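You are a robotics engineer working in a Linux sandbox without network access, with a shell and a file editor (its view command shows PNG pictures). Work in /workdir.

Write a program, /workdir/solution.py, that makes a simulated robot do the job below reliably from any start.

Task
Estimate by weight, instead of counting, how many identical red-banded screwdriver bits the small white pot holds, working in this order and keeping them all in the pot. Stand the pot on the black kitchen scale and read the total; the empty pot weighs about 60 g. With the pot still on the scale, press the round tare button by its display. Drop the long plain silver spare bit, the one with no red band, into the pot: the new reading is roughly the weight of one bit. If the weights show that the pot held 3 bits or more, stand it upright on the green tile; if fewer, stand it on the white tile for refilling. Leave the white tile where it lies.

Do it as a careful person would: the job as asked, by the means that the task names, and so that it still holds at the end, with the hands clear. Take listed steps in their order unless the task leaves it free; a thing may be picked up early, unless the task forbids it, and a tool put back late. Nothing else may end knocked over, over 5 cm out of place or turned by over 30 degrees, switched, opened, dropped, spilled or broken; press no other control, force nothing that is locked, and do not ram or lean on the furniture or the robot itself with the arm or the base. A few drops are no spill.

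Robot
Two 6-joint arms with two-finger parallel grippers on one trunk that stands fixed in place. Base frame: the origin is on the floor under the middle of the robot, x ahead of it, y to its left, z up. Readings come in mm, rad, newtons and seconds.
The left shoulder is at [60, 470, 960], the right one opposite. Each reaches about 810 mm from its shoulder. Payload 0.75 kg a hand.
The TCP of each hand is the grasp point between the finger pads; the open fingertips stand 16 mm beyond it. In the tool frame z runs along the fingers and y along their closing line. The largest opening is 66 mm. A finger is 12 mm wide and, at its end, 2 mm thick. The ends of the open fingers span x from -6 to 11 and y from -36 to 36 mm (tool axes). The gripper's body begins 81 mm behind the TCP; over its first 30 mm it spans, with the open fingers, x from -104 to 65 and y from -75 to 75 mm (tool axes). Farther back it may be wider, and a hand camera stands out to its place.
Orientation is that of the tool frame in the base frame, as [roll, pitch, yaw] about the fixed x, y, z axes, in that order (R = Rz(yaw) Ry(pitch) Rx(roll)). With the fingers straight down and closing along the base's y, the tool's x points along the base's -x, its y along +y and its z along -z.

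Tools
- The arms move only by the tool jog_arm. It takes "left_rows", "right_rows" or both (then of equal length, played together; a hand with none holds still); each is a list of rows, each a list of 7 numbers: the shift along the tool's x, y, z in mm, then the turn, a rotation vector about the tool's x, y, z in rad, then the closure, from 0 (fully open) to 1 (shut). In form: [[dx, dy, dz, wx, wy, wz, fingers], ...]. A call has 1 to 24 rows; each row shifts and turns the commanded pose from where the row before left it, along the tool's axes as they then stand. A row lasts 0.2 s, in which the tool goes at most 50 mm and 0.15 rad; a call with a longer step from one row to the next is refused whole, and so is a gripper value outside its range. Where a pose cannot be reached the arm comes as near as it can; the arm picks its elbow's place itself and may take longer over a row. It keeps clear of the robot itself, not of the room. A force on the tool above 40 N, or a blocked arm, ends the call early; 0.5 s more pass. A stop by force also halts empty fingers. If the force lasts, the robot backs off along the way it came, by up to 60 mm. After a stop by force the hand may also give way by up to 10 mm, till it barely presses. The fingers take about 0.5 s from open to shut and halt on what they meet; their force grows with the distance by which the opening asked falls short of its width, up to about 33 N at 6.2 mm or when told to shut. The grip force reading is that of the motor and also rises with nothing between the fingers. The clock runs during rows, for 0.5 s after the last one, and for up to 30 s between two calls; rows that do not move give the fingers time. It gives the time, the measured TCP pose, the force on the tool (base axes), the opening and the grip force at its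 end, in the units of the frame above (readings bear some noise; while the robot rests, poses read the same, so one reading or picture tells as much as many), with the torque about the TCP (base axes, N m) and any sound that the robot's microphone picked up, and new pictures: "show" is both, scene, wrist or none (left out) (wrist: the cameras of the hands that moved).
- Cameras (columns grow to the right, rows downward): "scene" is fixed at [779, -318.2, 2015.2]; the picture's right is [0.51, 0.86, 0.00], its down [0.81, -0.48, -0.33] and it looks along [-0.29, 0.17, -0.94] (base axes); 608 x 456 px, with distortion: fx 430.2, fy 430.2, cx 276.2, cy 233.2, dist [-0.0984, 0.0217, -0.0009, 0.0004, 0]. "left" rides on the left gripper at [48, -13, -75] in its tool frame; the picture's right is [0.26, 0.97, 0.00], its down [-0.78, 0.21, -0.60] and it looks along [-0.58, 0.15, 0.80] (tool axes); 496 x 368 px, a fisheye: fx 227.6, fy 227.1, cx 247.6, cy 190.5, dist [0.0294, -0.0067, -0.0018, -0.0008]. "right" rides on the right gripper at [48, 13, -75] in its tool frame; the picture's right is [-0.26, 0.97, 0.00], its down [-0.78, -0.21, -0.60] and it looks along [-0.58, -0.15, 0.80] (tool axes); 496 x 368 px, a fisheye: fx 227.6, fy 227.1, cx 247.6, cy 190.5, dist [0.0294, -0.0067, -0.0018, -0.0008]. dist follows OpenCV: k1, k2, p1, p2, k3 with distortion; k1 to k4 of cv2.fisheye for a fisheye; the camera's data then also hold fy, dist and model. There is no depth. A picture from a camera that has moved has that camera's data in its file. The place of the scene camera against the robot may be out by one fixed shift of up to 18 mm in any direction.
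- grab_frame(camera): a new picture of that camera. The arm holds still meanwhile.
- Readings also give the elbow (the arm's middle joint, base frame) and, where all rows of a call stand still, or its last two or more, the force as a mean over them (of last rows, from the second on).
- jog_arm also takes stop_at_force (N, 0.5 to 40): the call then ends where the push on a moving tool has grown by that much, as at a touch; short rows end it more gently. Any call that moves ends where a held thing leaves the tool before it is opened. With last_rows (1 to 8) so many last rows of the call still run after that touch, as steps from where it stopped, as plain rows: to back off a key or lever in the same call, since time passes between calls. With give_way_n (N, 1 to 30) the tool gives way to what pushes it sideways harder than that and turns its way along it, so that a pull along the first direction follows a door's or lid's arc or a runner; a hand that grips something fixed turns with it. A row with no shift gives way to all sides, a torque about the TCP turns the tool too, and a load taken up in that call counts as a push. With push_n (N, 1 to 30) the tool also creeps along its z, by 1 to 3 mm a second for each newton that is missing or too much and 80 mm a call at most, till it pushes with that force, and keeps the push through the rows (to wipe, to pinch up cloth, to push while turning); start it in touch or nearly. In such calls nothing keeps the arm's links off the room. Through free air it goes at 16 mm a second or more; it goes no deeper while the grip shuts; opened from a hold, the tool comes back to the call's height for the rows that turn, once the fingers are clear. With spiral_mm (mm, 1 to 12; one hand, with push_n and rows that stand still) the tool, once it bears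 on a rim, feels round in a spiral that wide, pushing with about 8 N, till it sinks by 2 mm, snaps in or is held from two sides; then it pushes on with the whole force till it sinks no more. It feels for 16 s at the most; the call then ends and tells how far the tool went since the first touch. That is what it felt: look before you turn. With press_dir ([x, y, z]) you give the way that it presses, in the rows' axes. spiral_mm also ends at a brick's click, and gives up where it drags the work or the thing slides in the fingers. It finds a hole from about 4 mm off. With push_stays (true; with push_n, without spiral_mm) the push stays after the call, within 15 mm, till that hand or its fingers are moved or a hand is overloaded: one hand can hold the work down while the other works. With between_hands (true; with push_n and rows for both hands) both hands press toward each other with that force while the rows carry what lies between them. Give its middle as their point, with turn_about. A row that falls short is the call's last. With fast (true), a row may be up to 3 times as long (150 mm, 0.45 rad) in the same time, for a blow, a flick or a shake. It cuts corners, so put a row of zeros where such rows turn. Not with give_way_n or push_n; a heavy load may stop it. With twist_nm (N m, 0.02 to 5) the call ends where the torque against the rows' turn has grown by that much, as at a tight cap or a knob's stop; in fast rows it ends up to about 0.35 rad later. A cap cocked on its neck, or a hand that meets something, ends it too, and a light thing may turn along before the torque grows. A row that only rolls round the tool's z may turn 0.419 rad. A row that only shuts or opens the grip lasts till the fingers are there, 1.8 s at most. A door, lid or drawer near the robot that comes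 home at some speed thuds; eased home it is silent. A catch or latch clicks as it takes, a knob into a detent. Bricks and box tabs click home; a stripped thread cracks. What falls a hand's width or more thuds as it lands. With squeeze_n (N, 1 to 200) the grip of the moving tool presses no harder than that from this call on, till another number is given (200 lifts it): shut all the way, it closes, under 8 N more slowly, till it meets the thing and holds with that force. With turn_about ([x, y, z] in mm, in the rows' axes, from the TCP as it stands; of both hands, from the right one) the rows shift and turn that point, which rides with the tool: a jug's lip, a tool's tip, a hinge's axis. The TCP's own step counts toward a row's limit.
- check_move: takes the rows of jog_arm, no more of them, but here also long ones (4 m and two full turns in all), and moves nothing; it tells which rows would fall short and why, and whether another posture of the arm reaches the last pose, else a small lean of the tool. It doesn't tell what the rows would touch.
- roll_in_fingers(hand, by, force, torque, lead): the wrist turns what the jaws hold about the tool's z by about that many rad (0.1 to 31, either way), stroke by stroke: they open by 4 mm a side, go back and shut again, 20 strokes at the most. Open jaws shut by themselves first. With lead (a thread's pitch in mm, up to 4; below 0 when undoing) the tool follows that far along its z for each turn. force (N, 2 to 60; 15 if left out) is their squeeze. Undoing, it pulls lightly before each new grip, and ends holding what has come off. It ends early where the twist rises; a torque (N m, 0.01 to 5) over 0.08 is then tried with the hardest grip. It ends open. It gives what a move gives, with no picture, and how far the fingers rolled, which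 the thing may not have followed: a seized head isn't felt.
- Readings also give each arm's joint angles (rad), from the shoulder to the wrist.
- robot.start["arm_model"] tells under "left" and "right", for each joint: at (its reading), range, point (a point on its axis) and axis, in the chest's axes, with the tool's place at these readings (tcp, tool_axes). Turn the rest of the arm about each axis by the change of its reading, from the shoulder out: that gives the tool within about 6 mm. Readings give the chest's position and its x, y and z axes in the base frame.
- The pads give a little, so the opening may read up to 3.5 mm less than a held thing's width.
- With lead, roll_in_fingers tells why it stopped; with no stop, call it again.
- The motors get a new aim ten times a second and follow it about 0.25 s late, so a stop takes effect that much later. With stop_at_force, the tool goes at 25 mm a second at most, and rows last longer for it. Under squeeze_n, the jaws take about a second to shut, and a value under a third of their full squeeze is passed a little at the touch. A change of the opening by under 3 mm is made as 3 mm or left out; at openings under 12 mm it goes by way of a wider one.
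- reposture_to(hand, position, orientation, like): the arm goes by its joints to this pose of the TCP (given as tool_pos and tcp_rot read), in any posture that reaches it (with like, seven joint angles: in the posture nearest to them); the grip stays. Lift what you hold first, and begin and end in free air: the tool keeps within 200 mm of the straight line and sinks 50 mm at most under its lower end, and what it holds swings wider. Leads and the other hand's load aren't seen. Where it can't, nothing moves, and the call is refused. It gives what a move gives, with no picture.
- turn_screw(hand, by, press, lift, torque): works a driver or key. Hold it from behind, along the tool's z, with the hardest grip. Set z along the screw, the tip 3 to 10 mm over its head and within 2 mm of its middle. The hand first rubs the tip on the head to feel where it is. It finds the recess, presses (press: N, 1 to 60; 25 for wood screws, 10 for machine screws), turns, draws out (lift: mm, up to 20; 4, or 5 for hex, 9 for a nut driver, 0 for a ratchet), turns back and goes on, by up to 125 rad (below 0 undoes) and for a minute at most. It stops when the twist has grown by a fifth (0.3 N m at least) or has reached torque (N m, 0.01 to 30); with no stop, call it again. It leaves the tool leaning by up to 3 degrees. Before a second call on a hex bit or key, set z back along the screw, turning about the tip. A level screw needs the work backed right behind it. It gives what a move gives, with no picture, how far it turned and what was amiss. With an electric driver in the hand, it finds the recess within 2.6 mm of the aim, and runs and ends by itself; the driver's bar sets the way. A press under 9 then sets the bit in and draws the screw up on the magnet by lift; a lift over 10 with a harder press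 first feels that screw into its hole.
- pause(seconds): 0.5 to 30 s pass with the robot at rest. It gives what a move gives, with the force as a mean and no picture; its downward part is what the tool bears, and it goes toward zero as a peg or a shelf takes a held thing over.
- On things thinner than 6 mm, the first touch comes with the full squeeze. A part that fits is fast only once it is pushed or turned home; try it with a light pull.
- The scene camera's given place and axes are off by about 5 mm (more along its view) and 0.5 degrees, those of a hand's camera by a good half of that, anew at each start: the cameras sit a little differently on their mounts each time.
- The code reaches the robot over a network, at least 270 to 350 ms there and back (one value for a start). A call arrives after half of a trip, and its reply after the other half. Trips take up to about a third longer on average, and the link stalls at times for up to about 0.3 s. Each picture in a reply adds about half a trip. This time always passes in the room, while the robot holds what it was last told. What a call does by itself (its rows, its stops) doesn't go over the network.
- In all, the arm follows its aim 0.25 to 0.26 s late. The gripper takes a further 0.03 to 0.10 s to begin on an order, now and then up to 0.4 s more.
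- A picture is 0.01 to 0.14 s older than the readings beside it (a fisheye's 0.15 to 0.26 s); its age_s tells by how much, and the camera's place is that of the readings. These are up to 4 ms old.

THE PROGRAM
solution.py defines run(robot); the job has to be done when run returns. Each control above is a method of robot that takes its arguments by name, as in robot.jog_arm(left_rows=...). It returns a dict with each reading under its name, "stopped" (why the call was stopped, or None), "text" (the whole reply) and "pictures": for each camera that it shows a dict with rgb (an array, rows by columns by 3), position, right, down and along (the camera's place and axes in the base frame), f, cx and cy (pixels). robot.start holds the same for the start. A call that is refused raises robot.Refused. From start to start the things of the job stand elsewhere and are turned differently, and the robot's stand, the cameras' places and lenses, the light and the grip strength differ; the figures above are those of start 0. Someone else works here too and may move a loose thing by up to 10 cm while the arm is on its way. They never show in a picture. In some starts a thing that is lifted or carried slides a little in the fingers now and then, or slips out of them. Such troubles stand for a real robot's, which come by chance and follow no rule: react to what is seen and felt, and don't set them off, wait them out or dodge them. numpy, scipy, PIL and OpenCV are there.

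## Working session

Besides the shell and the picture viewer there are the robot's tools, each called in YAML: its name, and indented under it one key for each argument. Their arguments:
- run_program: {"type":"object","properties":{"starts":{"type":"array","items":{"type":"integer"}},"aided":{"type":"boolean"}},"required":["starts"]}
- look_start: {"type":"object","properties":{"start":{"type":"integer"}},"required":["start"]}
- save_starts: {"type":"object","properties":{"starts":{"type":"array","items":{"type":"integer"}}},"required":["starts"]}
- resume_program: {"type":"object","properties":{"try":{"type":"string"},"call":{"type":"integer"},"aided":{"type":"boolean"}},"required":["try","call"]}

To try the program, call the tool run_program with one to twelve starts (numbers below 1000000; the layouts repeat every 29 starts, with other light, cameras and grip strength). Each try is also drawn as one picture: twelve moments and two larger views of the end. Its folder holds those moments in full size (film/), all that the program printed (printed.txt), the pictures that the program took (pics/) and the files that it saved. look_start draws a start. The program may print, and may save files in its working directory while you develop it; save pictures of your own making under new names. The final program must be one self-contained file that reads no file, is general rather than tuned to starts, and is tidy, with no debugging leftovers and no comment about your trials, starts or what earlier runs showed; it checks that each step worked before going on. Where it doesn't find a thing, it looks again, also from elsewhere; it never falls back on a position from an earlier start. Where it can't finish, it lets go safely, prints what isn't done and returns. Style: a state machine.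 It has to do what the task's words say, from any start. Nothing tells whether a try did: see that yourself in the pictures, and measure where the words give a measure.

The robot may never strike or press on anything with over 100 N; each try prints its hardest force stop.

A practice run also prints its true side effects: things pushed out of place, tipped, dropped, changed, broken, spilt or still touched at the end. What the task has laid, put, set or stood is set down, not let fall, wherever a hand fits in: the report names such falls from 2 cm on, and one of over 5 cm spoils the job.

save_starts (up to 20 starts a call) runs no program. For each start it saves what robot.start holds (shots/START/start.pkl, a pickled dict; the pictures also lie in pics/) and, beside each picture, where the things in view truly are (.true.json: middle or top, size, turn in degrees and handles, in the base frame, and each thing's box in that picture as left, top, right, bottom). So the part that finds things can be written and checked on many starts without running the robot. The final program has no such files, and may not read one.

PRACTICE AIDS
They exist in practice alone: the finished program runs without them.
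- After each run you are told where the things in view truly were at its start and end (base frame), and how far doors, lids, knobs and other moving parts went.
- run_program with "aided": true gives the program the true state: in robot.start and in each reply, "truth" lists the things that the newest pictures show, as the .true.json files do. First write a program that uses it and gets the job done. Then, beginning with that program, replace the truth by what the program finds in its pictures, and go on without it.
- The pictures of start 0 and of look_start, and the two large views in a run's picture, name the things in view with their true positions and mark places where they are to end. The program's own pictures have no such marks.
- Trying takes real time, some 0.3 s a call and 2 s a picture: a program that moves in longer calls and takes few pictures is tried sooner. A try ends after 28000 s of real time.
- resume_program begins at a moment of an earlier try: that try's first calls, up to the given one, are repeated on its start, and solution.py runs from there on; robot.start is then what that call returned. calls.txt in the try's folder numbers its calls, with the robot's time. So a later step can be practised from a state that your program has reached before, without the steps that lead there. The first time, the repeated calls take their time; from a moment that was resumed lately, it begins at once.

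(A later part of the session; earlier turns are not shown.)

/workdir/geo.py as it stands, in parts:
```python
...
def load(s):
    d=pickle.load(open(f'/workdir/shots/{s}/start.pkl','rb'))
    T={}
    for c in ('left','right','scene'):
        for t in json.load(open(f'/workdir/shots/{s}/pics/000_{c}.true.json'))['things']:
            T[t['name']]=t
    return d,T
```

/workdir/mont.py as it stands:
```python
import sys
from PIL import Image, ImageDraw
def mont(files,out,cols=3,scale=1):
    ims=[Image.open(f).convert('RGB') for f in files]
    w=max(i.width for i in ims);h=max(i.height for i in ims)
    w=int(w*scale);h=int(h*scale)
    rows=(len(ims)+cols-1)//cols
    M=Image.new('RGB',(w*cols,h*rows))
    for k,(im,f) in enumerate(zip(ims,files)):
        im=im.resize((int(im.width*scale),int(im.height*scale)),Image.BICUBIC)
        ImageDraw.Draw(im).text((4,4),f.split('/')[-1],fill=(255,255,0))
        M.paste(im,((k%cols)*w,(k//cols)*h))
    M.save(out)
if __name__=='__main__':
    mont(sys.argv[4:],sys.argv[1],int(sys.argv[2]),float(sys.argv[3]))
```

View /workdir/start0/pics/000_scene.png

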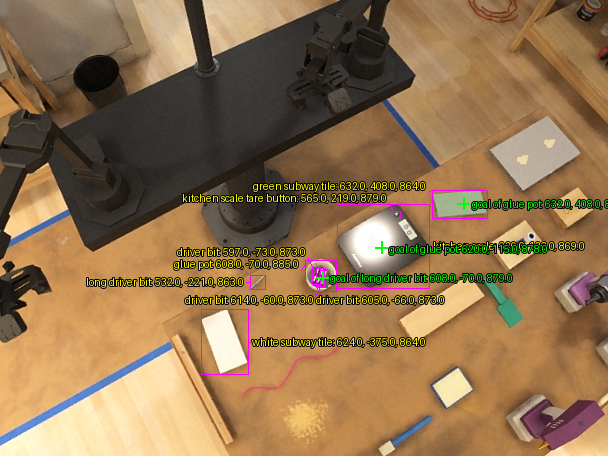

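```bash
cd /workdir; ls runs/003_start1 runs/003_start1/pics; cat shots/1/pics/000_scene.true.json | head -c 5000; cat dev/exp1.py
```

```text
runs/003_start1:
calls.txt
film
film.png
log.pkl
pics
printed.txt
solution.py

runs/003_start1/pics:
000_left.json
000_left.png
000_right.json
000_right.png
000_scene.json
000_scene.png
005_right.json
005_right.png
005_scene.json
005_scene.png
008_right.json
008_right.png
009_right.json
009_right.png
011_right.json
011_right.png
011_scene.json
011_scene.png
034_right.json
034_right.png
036_right.json
036_right.png
037_right.json
037_right.png
037_scene.json
037_scene.png
038_right.json
038_right.png
040_left.json
040_left.png
042_left.json
042_left.png
043_left.json
043_left.png
043_scene.json
043_scene.png
044_left.json
044_left.png
046_left.json
046_left.png
{"time_s": 0.0, "things": [{"name": "glue pot", "centre": [607.0, -244.0, 885.0], "size": [80.0, 78.0, 50.0], "yaw": 74.0, "tilt": 0, "foot_top_z": [860.0, 910.0], "box": [274, 279, 309, 314]}, {"name": "kitchen scale pan", "top": [620.0, -54.0, 878.0], "size": [146.0, 140.0], "yaw": 180.0}, {"name": "kitchen scale tare button", "centre": [565.0, 50.0, 879.0], "handles": [[565.0, 50.0, 881.0]], "moves": "slides", "axis": [0.0, 0.0, -1.0], "now": -0.0, "shut_open": [0.0, 2.0], "box": [323, 182, 330, 188]}, {"name": "long driver bit", "centre": [547.0, -345.0, 863.0], "size": [50.0, 7.0, 6.0], "yaw": -147.0, "tilt": 1, "foot_top_z": [859.0, 866.0], "box": [239, 322, 260, 327]}, {"name": "green subway tile", "centre": [638.0, 149.0, 864.0], "size": [150.0, 74.0, 8.0], "yaw": -164.0, "tilt": 0, "foot_top_z": [860.0, 868.0], "box": [336, 148, 397, 185]}, {"name": "white subway tile", "centre": [630.0, -460.0, 864.0], "size": [150.0, 74.0, 8.0], "yaw": -8.0, "tilt": 0, "foot_top_z":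 [860.0, 868.0], "box": [223, 354, 294, 417]}, {"name": "driver bit", "centre": [595.0, -245.0, 873.0], "size": [41.0, 7.0, 6.0], "yaw": 74.0, "tilt": 0, "foot_top_z": [870.0, 876.0], "box": [279, 287, 294, 303]}, {"name": "kitchen scale", "centre": [620.0, -36.0, 869.0], "size": [170.0, 220.0, 18.0], "yaw": 180.0, "tilt": 0, "foot_top_z": [860.0, 878.0], "box": [285, 175, 378, 276]}, {"name": "driver bit", "centre": [606.0, -248.0, 873.0], "size": [41.0, 7.0, 6.0], "yaw": 74.0, "tilt": 0, "foot_top_z": [870.0, 876.0], "box": [283, 290, 298, 306]}, {"name": "driver bit", "centre": [616.0, -251.0, 873.0], "size": [41.0, 7.0, 6.0], "yaw": 74.0, "tilt": 0, "foot_top_z": [870.0, 876.0], "box": [286, 292, 301, 310]}]}import numpy as np, pickle, os, time
from scipy.spatial.transform import Rotation as Rot
LOG=[]
def pose(r,h): return np.array(r[h+'_tool_pos'],float), Rot.from_euler('xyz',r[h+'_tcp_rot']).as_matrix()
def tool(az,t,roll=0):
    R0=np.diag([-1.,1,-1])
    return Rot.from_euler('z',az,degrees=True).as_matrix()@Rot.from_euler('y',-t,degrees=True).as_matrix()@R0@Rot.from_euler('z',roll,degrees=True).as_matrix()
def run(robot):
    print(os.getcwd(), os.path.exists('/workdir/geo.py'), [m for m in dir(robot) if not m.startswith('_')])
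    cmd={h:pose(robot.start,h) for h in ('left','right')}
    def show(tag,r,h):
        p,R=pose(r,h)
        print(tag,'t=%.1f'%r['clock'],'err',np.round(p-cmd[h][0],1),np.round(Rot.from_matrix(R@cmd[h][1].T).as_rotvec(degrees=True),1),'F',r[h+'_contact_force'],'w',r[h+'_width'],r[h+'_grasp_force'],'q',r[h+'_joint angles'],r['stopped'])
        LOG.append((tag,h,cmd[h],r))
    def go(h,p,R,g=0,tag='',**kw):
        p=np.array(p,float); p0,R0=cmd[h]
        rv=Rot.from_matrix(R0.T@R).as_rotvec()
        n=int(max(1,np.ceil(np.linalg.norm(p-p0)/30),np.ceil(np.linalg.norm(rv)/0.12)))
        rows=[];Rk=R0
        for i in range(n):
            rows.append([*(Rk.T@(p-p0)/n),*(rv/n),g]); Rk=Rk@Rot.from_rotvec(rv/n).as_matrix()
        rows=[[float(x) for x in r] for r in rows]
        r=robot.jog_arm(**{h+'_rows':rows},**kw); cmd[h]=(p,R); show(tag,r,h); return r
    for i in range(3):
        r=robot.jog_arm(right_rows=[[0,0,0,0,0,0,0]]*2); show('zero',r,'right')
    print(r['text']); print(r.keys())
    print(robot.check_move(right_rows=[[-400,0,0,0,0,0,0]]))
    h='right'
    r=go(h,[450,-330,1050],tool(20,0),tag='look1',show='both')
    for i in range(2):
        r=robot.jog_arm(right_rows=[[0,0,0,0,0,0,0]]*2); show('zero',r,'right')
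    r=go(h,[520,-290,980],tool(20,0),tag='look2',show='wrist')
    r=go(h,[590,-280,960],tool(20,25),tag='look3',show='wrist')
    r=go(h,[610,-280,950],tool(20,45),g=0.55,tag='look4',show='both')
    for d in ([0,0,3],[0,0,3],[0,0,3],[0,0,-3],[0,0,-3],[0,0,-3],[0,3,0],[0,3,0],[0,3,0],[0,-3,0],[0,-3,0],[0,-3,0],[3,0,0],[3,0,0],[3,0,0],[-3,0,0],[-3,0,0],[-3,0,0]):
        r=go(h,cmd[h][0]+d,cmd[h][1],g=0.55,tag='step%s'%d)
    r=go(h,[610,-280,1000],tool(20,45),g=0.55,tag='up')
    r=go(h,[500,-150,1020],tool(37,10),tag='scale1',show='wrist')
    r=go(h,[550,-100,990],tool(37,25),tag='scale2',show='wrist')
    r=go(h,[610,-60,960],tool(37,45),tag='scale3',show='both')
    r=go(h,[610,-60,930],tool(37,50),g=1,tag='scale4',show='wrist')
    r=go(h,[450,-330,1050],tool(20,0),tag='back')
    h='left'
    r=go(h,[480,130,1020],tool(-39,0),tag='L1',show='wrist')
    r=go(h,[520,100,970],tool(-39,10),tag='L2',show='wrist')
    r=go(h,[560,55,930],tool(-39,30),g=1,tag='L3',show='both')
    r=go(h,[560,55,905],tool(-39,30),g=1,tag='L4',show='wrist')
    r=go(h,[560,55,960],tool(-39,30),g=0,tag='L5')
    r=go(h,[630,150,950],tool(-30,40),g=0,tag='L6',show='wrist')
    r=go(h,[400,300,1100],tool(-30,0),g=0,tag='L7')
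    pickle.dump(LOG,open('log.pkl','wb'))
```

```bash
cd /workdir; python mont.py /tmp/a.png 3 1.0 runs/003_start1/pics/{005,008,009,011,034,036,037}_right.png runs/003_start1/pics/{042,046}_left.png
```

```text
(no output)
```

View /tmp/a.png

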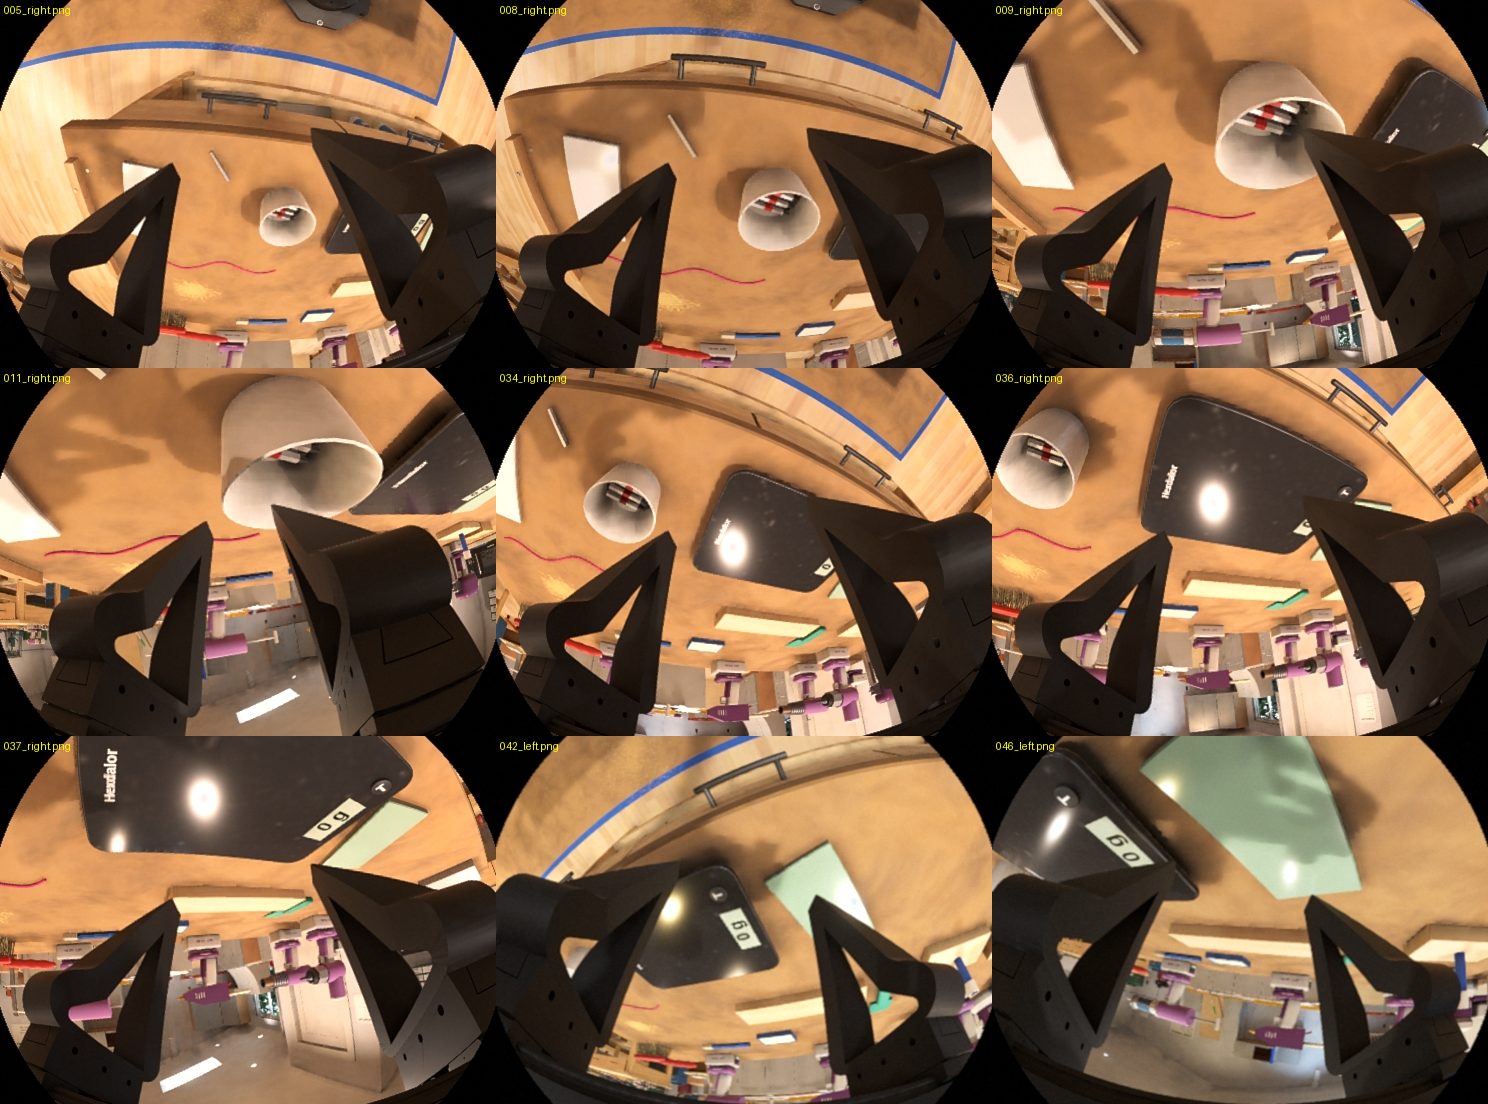

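```bash
cd /workdir; cat > /tmp/t.py <<'E'
import sys; sys.path.insert(0,'/workdir')
from geo import load
import numpy as np
np.set_printoptions(precision=3,suppress=True,linewidth=200)
S,T=load(1)
for h in('right','left'):
    m=S['arm_model'][h]
    for k in m: print(h,k,np.array(m[k]).tolist())
print(S.keys())
for s in range(29):
    S,T=load(s)
    for s2 in (s+29,):
        if s2<40: T={**load(s2)[1],**T}
    R=np.array([60,-470]);L=np.array([60,470])
    g=lambda n:np.array(T[n].get('centre',T[n].get('top')))[:2] if n in T else np.array([np.nan,np.nan])
    d=lambda p,o:np.hypot(*(p-o))
    b=g('long driver bit'); az=np.degrees(np.arctan2(*(b-R)[::-1])); rel=(T['long driver bit']['yaw']-az+90)%180-90 if 'long driver bit' in T else np.nan
    print(s,'pot',g('glue pot'),'R%.0f L%.0f'%(d(g('glue pot'),R),d(g('glue pot'),L)),'pan',g('kitchen scale pan'),'R%.0f L%.0f'%(d(g('kitchen scale pan'),R),d(g('kitchen scale pan'),L)),'btn R%.0f L%.0f'%(d(g('kitchen scale tare button'),R),d(g('kitchen scale tare button'),L)),'green',g('green subway tile'),'R%.0f L%.0f'%(d(g('green subway tile'),R),d(g('green subway tile'),L)),'white R%.0f'%d(g('white subway tile'),R),'bit R%.0f rel %.0f'%(d(b,R),rel),'pot-bit %.0f'%d(b,g('glue pot')), S['chest position'])
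E
python /tmp/t.py
```

```text
right at [0.85329, -0.03613, 0.0, 1.35036, 0.00087, 1.83539, 0.85277]
right range [[-3.05433, 3.05433], [-1.81514, 1.22173], [0.0, 0.0], [0.03491, 3.10669], [-3.05433, 3.05433], [-1.8326, 2.19911], [-3.05433, 3.05433]]
right point [[60.0, -470.0, -48.1], [60.0, -470.0, 0.0], [60.0, -470.0, 0.0], [92.0, -433.3, 302.0], [219.2, -287.5, 352.7], [282.8, -214.7, 378.1], [282.2, -215.2, 273.3]]
right axis [[0.0, 0.0, 1.0], [-0.7535, 0.6575, 0.0], [0.0, 0.0, 0.0], [-0.7535, 0.6575, 0.0], [0.6359, 0.7288, 0.2538], [-0.7536, 0.6573, 0.0009], [-0.0059, -0.0054, -1.0]]
right slides [False, False, False, False, False, False, False]
right tcp [281.7, -215.8, 178.3]
right tool_axes [[-1.0, 0.0, 0.0051], [-0.0001, 1.0, -0.0054], [-0.0051, -0.0054, -1.0]]
left at [1.0643, 0.39933, 0.0, 0.89361, 0.00052, 1.86209, 1.0643]
left range [[-3.05433, 3.05433], [-1.81514, 1.22173], [0.0, 0.0], [0.03491, 3.10669], [-3.05433, 3.05433], [-1.8326, 2.19911], [-3.05433, 3.05433]]
left point [[60.0, 470.0, -48.0], [60.0, 470.0, 0.0], [60.0, 470.0, 0.0], [143.2, 320.0, 253.2], [236.5, 151.8, 308.1], [283.1, 67.7, 335.5], [282.4, 69.0, 230.8]]
left axis [[0.0, 0.0, -1.0], [0.8745, 0.4851, 0.0], [0.0, 0.0, 0.0], [0.8745, 0.4851, 0.0], [-0.4665, 0.841, -0.2742], [0.8745, 0.485, -0.0004], [0.007, -0.0117, 0.9999]]
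left slides [False, False, False, False, False, False, False]
left tcp [281.8, 70.1, 135.8]
left tool_axes [[-1.0, -0.0006, 0.0062], [-0.0005, 0.9999, 0.0117], [-0.0062, 0.0117, -0.9999]]
dict_keys(['stopped', 'text', 'clock', 'left_tool_pos', 'left_tcp_rot', 'left_contact_force', 'left_torque', 'left_width', 'left_grasp_force', 'left_joint angles', 'left_elbow', 'right_tool_pos', 'right_tcp_rot', 'right_contact_force', 'right_torque', 'right_width', 'right_grasp_force', 'right_joint angles', 'right_elbow', 'chest position', 'chest axes', 'pictures', 'arm_model'])
0 pot [608. -70.] R678 L769 pan [620. 115.] R810 L663 btn R854 L564 green [632. 408.] R1048 L575 white R572 bit R534 rel 76 pot-bit 169 [0.2, -0.0, 960.2]
1 pot [ 607. -244.] R592 L899 pan [620. -54.] R698 L767 btn R725 L657 green [638. 149.] R847 L661 white R570 bit R503 rel 19 pot-bit 117 [0.1, -0.3, 960.1]
2 pot [ 656. -337.] R611 L1003 pan [ 620. -150.] R645 L835 btn R659 L722 green [703. 246.] R962 L681 white R537 bit R506 rel -71 pot-bit 107 [0.1, 0.1, 960.1]
3 pot [ 702. -208.] R693 L934 pan [620. -41.] R705 L758 btn R734 L649 green [613. 195.] R865 L618 white R515 bit R610 rel -41 pot-bit 103 [-0.2, 0.1, 959.9]
4 pot [ 680. -285.] R647 L977 pan [620. -78.] R684 L784 btn R708 L672 green [621. 177.] R856 L633 white R620 bit R519 rel -32 pot-bit 130 [0.0, 0.0, 960.2]
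5 pot [ 634. -276.] R606 L941 pan [ 620. -115.] R663 L810 btn R682 L697 green [674. 282.] R971 L642 white R586 bit R520 rel -64 pot-bit 88 [-0.0, -0.0, 960.0]
6 pot [ 692. -239.] R673 L950 pan [620. -83.] R681 L787 btn R704 L676 green [681. 160.] R885 L694 white R542 bit R513 rel 82 pot-bit 162 [-0.1, 0.0, 960.1]
7 pot [567. -33.] R669 L714 pan [620. 114.] R809 L664 btn R853 L564 green [622. 335.] R982 L578 white R629 bit R555 rel 6 pot-bit 155 [0.0, 0.2, 960.0]
8 pot [ 568. -218.] R567 L855 pan [620. -60.] R694 L771 btn R721 L661 green [563. 342.] R955 L519 white R522 bit R480 rel -79 pot-bit 106 [0.1, 0.0, 959.9]
9 pot [ 681. -244.] R661 L946 pan [620. -98.] R672 L798 btn R694 L686 green [665. 279.] R963 L634 white R566 bit R500 rel 3 pot-bit 163 [-0.1, 0.3, 960.0]
10 pot [ 680. -300.] R643 L989 pan [654. -98.] R701 L822 btn R719 L711 green [624. 177.] R858 L636 white R510 bit R510 rel -16 pot-bit 138 [0.2, 0.0, 959.9]
11 pot [ 633. -319.] R593 L975 pan [ 620. -137.] R652 L826 btn R668 L713 green [642. 162.] R859 L658 white R537 bit R477 rel 9 pot-bit 115 [-0.1, 0.0, 960.0]
12 pot [ 689. -262.] R662 L965 pan [620. -93.] R675 L794 btn R697 L682 green [655. 327.] R995 L612 white R598 bit R469 rel 10 pot-bit 211 [0.0, 0.0, 960.1]
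13 pot [ 662. -247.] R642 L936 pan [620. -84.] R680 L788 btn R704 L676 green [637. 301.] R963 L601 white R505 bit R494 rel 60 pot-bit 148 [-0.0, -0.0, 960.0]
14 pot [ 600. -240.] R587 L892 pan [620. -88.] R678 L791 btn R701 L679 green [575. 271.] R902 L552 white R642 bit R487 rel -39 pot-bit 108 [-0.0, 0.0, 960.1]
15 pot [ 621. -247.] R604 L910 pan [620. -97.] R673 L797 btn R695 L685 green [568. 145.] R798 L603 white R564 bit R484 rel 61 pot-bit 120 [0.1, -0.0, 959.8]
16 pot [ 610. -269.] R586 L921 pan [620. -78.] R684 L784 btn R708 L672 green [674. 300.] R985 L637 white R620 bit R465 rel -88 pot-bit 167 [-0.2, 0.3, 960.0]
17 pot [ 656. -268.] R629 L949 pan [620. -85.] R680 L788 btn R703 L677 green [608. 210.] R873 L607 white R559 bit R466 rel -49 pot-bit 201 [0.0, 0.1, 960.1]
18 pot [ 695. -235.] R677 L949 pan [620. -67.] R690 L776 btn R716 L665 green [629. 195.] R875 L632 white R597 bit R471 rel 84 pot-bit 207 [-0.1, -0.2, 960.1]
19 pot [ 580. -207.] R583 L854 pan [620. -48.] R701 L763 btn R729 L653 green [665. 163.] R876 L678 white R554 bit R508 rel -41 pot-bit 157 [-0.2, 0.0, 960.0]
20 pot [ 635. -289.] R603 L952 pan [620. -80.] R682 L785 btn R706 L674 green [539. 170.] R799 L565 white R568 bit R496 rel 53 pot-bit 107 [-0.1, -0.0, 960.1]
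21 pot [ 605. -217.] R601 L877 pan [620. -47.] R702 L762 btn R730 L652 green [658. 184.] R886 L663 white R554 bit R533 rel 50 pot-bit 118 [0.0, 0.0, 960.1]
22 pot [ 617. -355.] R569 L995 pan [ 620. -138.] R651 L827 btn R667 L713 green [657. 188.] R888 L660 white R595 bit R462 rel 69 pot-bit 109 [-0.0, -0.1, 960.1]
23 pot [ 653. -329.] R610 L995 pan [ 620. -160.] R640 L843 btn R653 L729 green [589. 204.] R857 L592 white R676 bit R510 rel 18 pot-bit 129 [-0.1, 0.1, 960.1]
24 pot [ 619. -381.] R566 L1018 pan [ 620. -204.] R620 L876 btn R626 L762 green [611. 193.] R862 L617 white R613 bit R478 rel 56 pot-bit 113 [0.0, -0.0, 960.0]
25 pot [ 658. -293.] R624 L969 pan [620. -74.] R686 L781 btn R711 L670 green [602. 209.] R869 L602 white R566 bit R497 rel 87 pot-bit 127 [-0.1, -0.1, 959.8]
26 pot [ 725. -239.] R704 L972 pan [620. -81.] R682 L786 btn R706 L674 green [685. 153.] R882 L701 white R506 bit R562 rel 28 pot-bit 143 [0.0, -0.0, 959.9]
27 pot [ 646. -300.] R610 L968 pan [ 620. -146.] R647 L832 btn R662 L719 green [536. 248.] R861 L525 white R539 bit R485 rel -42 pot-bit 127 [-0.1, 0.2, 959.9]
28 pot [ 694. -270.] R665 L974 pan [620. -74.] R686 L781 btn R711 L670 green [621. 153.] R838 L644 white R555 bit R537 rel 77 pot-bit 128 [-0.1, 0.0, 960.0]
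```

```bash
cd /workdir; cat an5.py | head -60; cat > /tmp/t.py <<'E'
import sys; sys.path.insert(0,'/workdir')
import pickle,numpy as np
L=pickle.load(open('/workdir/runs/003_start1/log.pkl','rb'))
r=L[0][3]
print(r['text'][:1500]); print(r.keys())
for tag,h,c,r in L:
    if r['pictures']:
        print(tag,{k:(v if k!='rgb' else None) for k,v in list(r['pictures'].values())[0].items()}); break
S,L=pickle.load(open('/workdir/runs/004_start1/log.pkl','rb'))
e=[e for e in L if e['pic']][0]; print(e['pic'].keys(), e['pic']['text'])
E
python /tmp/t.py
```

```text
import pickle,numpy as np
from kin import *
np.set_printoptions(precision=1,suppress=True,linewidth=200)
D=[]
for s in (1,3,5,8):
    S,L=pickle.load(open(f'runs/004_start{s}/log.pkl','rb'))
    prev={}
    for e in L:
        h=e['h']; q=np.array(e['r'][h+'_joint angles'])[J]
        if h in prev:
            dq=e['q']-prev[h]
            D.append([q[2],np.sign(dq[1]),np.sign(dq[2]),np.sign(dq[4]),np.linalg.norm(e['r'][h+'_contact_force']),np.linalg.norm(e['r'][h+'_mean force'])])
        prev[h]=e['q']
D=np.array(D)
for a,b in ((1,1),(1,-1),(-1,1),(-1,-1)):
    print(a,b,end=': ')
    for lo in np.arange(.4,1.3,.1):
        m=(D[:,1]==a)&(D[:,2]==b)&(D[:,0]>=lo)&(D[:,0]<lo+.1)
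        print('%.1f:'%lo,'%2.0f/%2.0f'%(D[m,4].max(),D[m,5].max()) if m.any() else '--/--',end='  ')
    print()
clock: 1.1
left_tool_pos: [282.0, 70.1, 1095.7]
left_tcp_rot: [3.129, -0.006, -3.142]
left_contact_force: [6.4, -12.2, 9.4]
left_mean force: [6.63, -12.17, 9.37]
left_torque: [0.36, 0.1, 0.02]
left_width: 66.0
left_grasp_force: 0.1
left_joint angles: [1.065, 0.4, 0.0, 0.894, 0.0, 1.861, 1.065]
left_elbow: [142.9, 319.9, 1212.9]
right_tool_pos: [281.7, -215.8, 1138.4]
right_tcp_rot: [-3.136, -0.005, 3.141]
right_contact_force: [2.4, 2.6, 4.9]
right_mean force: [2.4, 2.61, 4.27]
right_torque: [-0.34, 0.21, -0.02]
right_width: 66.0
right_grasp_force: 0.0
right_joint angles: [0.853, -0.037, 0.0, 1.351, 0.002, 1.834, 0.853]
right_elbow: [92.0, -433.0, 1262.0]
right joints allow a turn about the tool's z of: [2.094, -3.84]
chest position: [0.1, -0.3, 960.1]
chest axes: [[1.0, 0.0, 0.0], [0.0, 1.0, 0.0], [0.0, 0.0, 1.0]]
dict_keys(['stopped', 'text', 'clock', 'left_tool_pos', 'left_tcp_rot', 'left_contact_force', 'left_mean force', 'left_torque', 'left_width', 'left_grasp_force', 'left_joint angles', 'left_elbow', 'right_tool_pos', 'right_tcp_rot', 'right_contact_force', 'right_mean force', 'right_torque', 'right_width', 'right_grasp_force', 'right_joint angles', 'right_elbow', "right joints allow a turn about the tool's z of", 'chest position', 'chest axes', 'truth', 'pictures'])
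look1 {'position': array([ 606. , -321.1, 1885.2]), 'right': array([0.8938, 0.4484, 0.    ]), 'down': array([ 0.4385, -0.8742, -0.2085]), 'along': array([-0.0935,  0.1864, -0.978 ]), 'f': 415.2, 'cx': 276.2, 'cy': 233.2, 'fy': 415.1, 'dist': array([-0.0984,  0.0217, -0.0009,  0.0004,  0.    ]), 'model': 'radial', 'age_s': 0.09, 'rgb': None}
dict_keys(['stopped', 'text', 'taken', 'truth', 'pictures']) taken
```

```bash
cd /workdir; python an5.py; cat an4.py | head -70
```

```text
1 1: 0.4: --/--  0.5: 32/ 6  0.6: 21/15  0.7: 18/17  0.8: 10/ 9  0.9:  9/ 7  1.0: 10/ 9  1.1: 23/23  1.2:  5/ 5  
1 -1: 0.4: 32/33  0.5: 35/34  0.6: 34/33  0.7: 35/34  0.8: 32/30  0.9: 30/29  1.0: 28/27  1.1: 25/25  1.2: 23/23  
-1 1: 0.4: --/--  0.5: 40/40  0.6: 37/38  0.7: 38/37  0.8: 34/34  0.9: 33/33  1.0: 29/29  1.1: 29/29  1.2: 27/26  
-1 -1: 0.4: 30/25  0.5: 39/15  0.6: 35/18  0.7: 18/10  0.8: 21/11  0.9:  9/ 8  1.0: 18/11  1.1: 11/ 8  1.2: 11/11  
import pickle,numpy as np
from kin import *
np.set_printoptions(precision=1,suppress=True,linewidth=200)
ALL=[]
for s in (1,3,5,8):
    S,L=pickle.load(open(f'runs/004_start{s}/log.pkl','rb'))
    for h in ('right','left'):
        if s==3 and h=='right': continue
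        K=Kin(S,h); D=[]; prev=None
        p0=np.array(S[h+'_tool_pos']); R0=Rot.from_euler('xyz',S[h+'_tcp_rot']).as_matrix()
        for e in L:
            if e['h']!=h: continue
            q=np.array(e['r'][h+'_joint angles'])[J]
            p,R,Jm=K.fk(e['q'])
            if prev is not None:
                w=p-200*R[:,2]; el=np.array(e['r'][h+'_elbow']); sh=K.pt[1]
                ext=[np.hypot(*(x-sh)[:2]) for x in (el,w,p)]
                G=np.eye(6); d=p-p0; G[:3,3:]=-np.array([[0,-d[2],d[1]],[d[2],0,-d[0]],[-d[1],d[0],0]])
                D.append((e['q']-prev,q-e['q'],ext,np.linalg.solve(Jm,G),q))
            prev=e['q']
        ALL.append(([np.array(x) for x in zip(*D)],s,h,Rot.from_matrix(np.diag([-1.,1,-1])@R0.T).as_rotvec()*1000,p0))
rows=[];y=[];info=[]
n=len(ALL)
for k,((dq,res,ext,G,q),s,h,rv,p0) in enumerate(ALL):
    for i in range(len(dq)):
        for j in range(6):
            if abs(dq[i,j])<.048: continue
            a=np.zeros(6*n+6*2*4); a[6*k:6*k+6]=G[i,j]*[1000,1000,1000,1,1,1]
            b=6*n+(j*2+(dq[i,j]<0))*4
            a[b]=1
            if j in(1,2,4): a[b+1:b+4]=[ext[i,0]/300*(j==1),(ext[i,1]-ext[i,0])/300*(j<=2),(ext[i,2]-ext[i,1])/200]
            rows.append(a);y.append(1000*res[i,j]);info.append((k,j,dq[i,j]<0))
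A=np.array(rows);y=np.array(y);info=np.array(info)
c=np.linalg.solve(A.T@A+1e-3*np.eye(A.shape[1]),A.T@y); r=y-A@c
for k,(_,s,h,rv,p0) in enumerate(ALL): print(s,h,c[6*k:6*k+6],'straight-down would be',rv,p0, [round(float(np.median(r[(info[:,0]==k)&(info[:,1]==1)&(info[:,2]==1)])-np.median(r[(info[:,0]==k)&(info[:,1]==1)&(info[:,2]==0)])),1)])
for j in range(6):
    for sg in (0,1): b=6*n+(j*2+sg)*4; print(j,'+-'[sg],c[b:b+4],r[(info[:,1]==j)&(info[:,2]==sg)].std().round(1))
```

```bash
cd /workdir; python an4.py | tail -20
```

```text
1 right [ -1.5  -1.    5.4  11.  -12.8   1.3] straight-down would be [ 5.6 -5.   0.6] [ 281.7 -215.9 1138.4] [-3.0]
1 left [ -1.5   0.5   9.4 -19.3  -9.6  -0. ] straight-down would be [-12.6  -7.   -0.4] [ 281.9   70.2 1095.9] [3.6]
3 left [  0.8   1.2   6.7 -18.7   6.7   2.7] straight-down would be [-10.6  -5.    0.6] [ 283.6   63.7 1116.5] [2.0]
5 right [ -0.8   0.5   5.1 -12.8  -5.3  -1.5] straight-down would be [-19.6 -14.    1.7] [ 218.4 -686.2 1112.5] [-1.6]
5 left [ -1.    2.    9.9 -20.5 -10.6  -0.6] straight-down would be [-10.6  -5.    1.6] [ 286.    51.3 1096.1] [3.4]
8 right [ -1.5  -1.2   7.6  14.2 -12.    1. ] straight-down would be [10.6 -7.  -1.6] [ 306.3 -178.2 1096.3] [-3.1]
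8 left [ -0.4   1.3   9.8 -18.2 -12.5   0. ] straight-down would be [-10.6  -7.   -0.6] [ 281.4   71.  1095.8] [-0.7]
0 + [-3.3  0.   0.   0. ] 1.8
0 - [1.8 0.  0.  0. ] 1.8
1 + [ 11.2  10.1 -14.1   4.4] 3.6
1 - [ 6.  26.5 21.9  4.9] 3.7
2 + [-10.    0.   11.   -2.4] 5.7
2 - [-39.2   0.   55.3  -3.4] 6.3
3 + [-1.  0.  0.  0.] 3.5
3 - [4.4 0.  0.  0. ] 3.6
4 + [-5.9  0.   0.   6.8] 4.8
4 - [2.3 0.  0.  5.7] 4.6
5 + [-3.6  0.   0.   0. ] 4.0
5 - [1.4 0.  0.  0. ] 4.1
```

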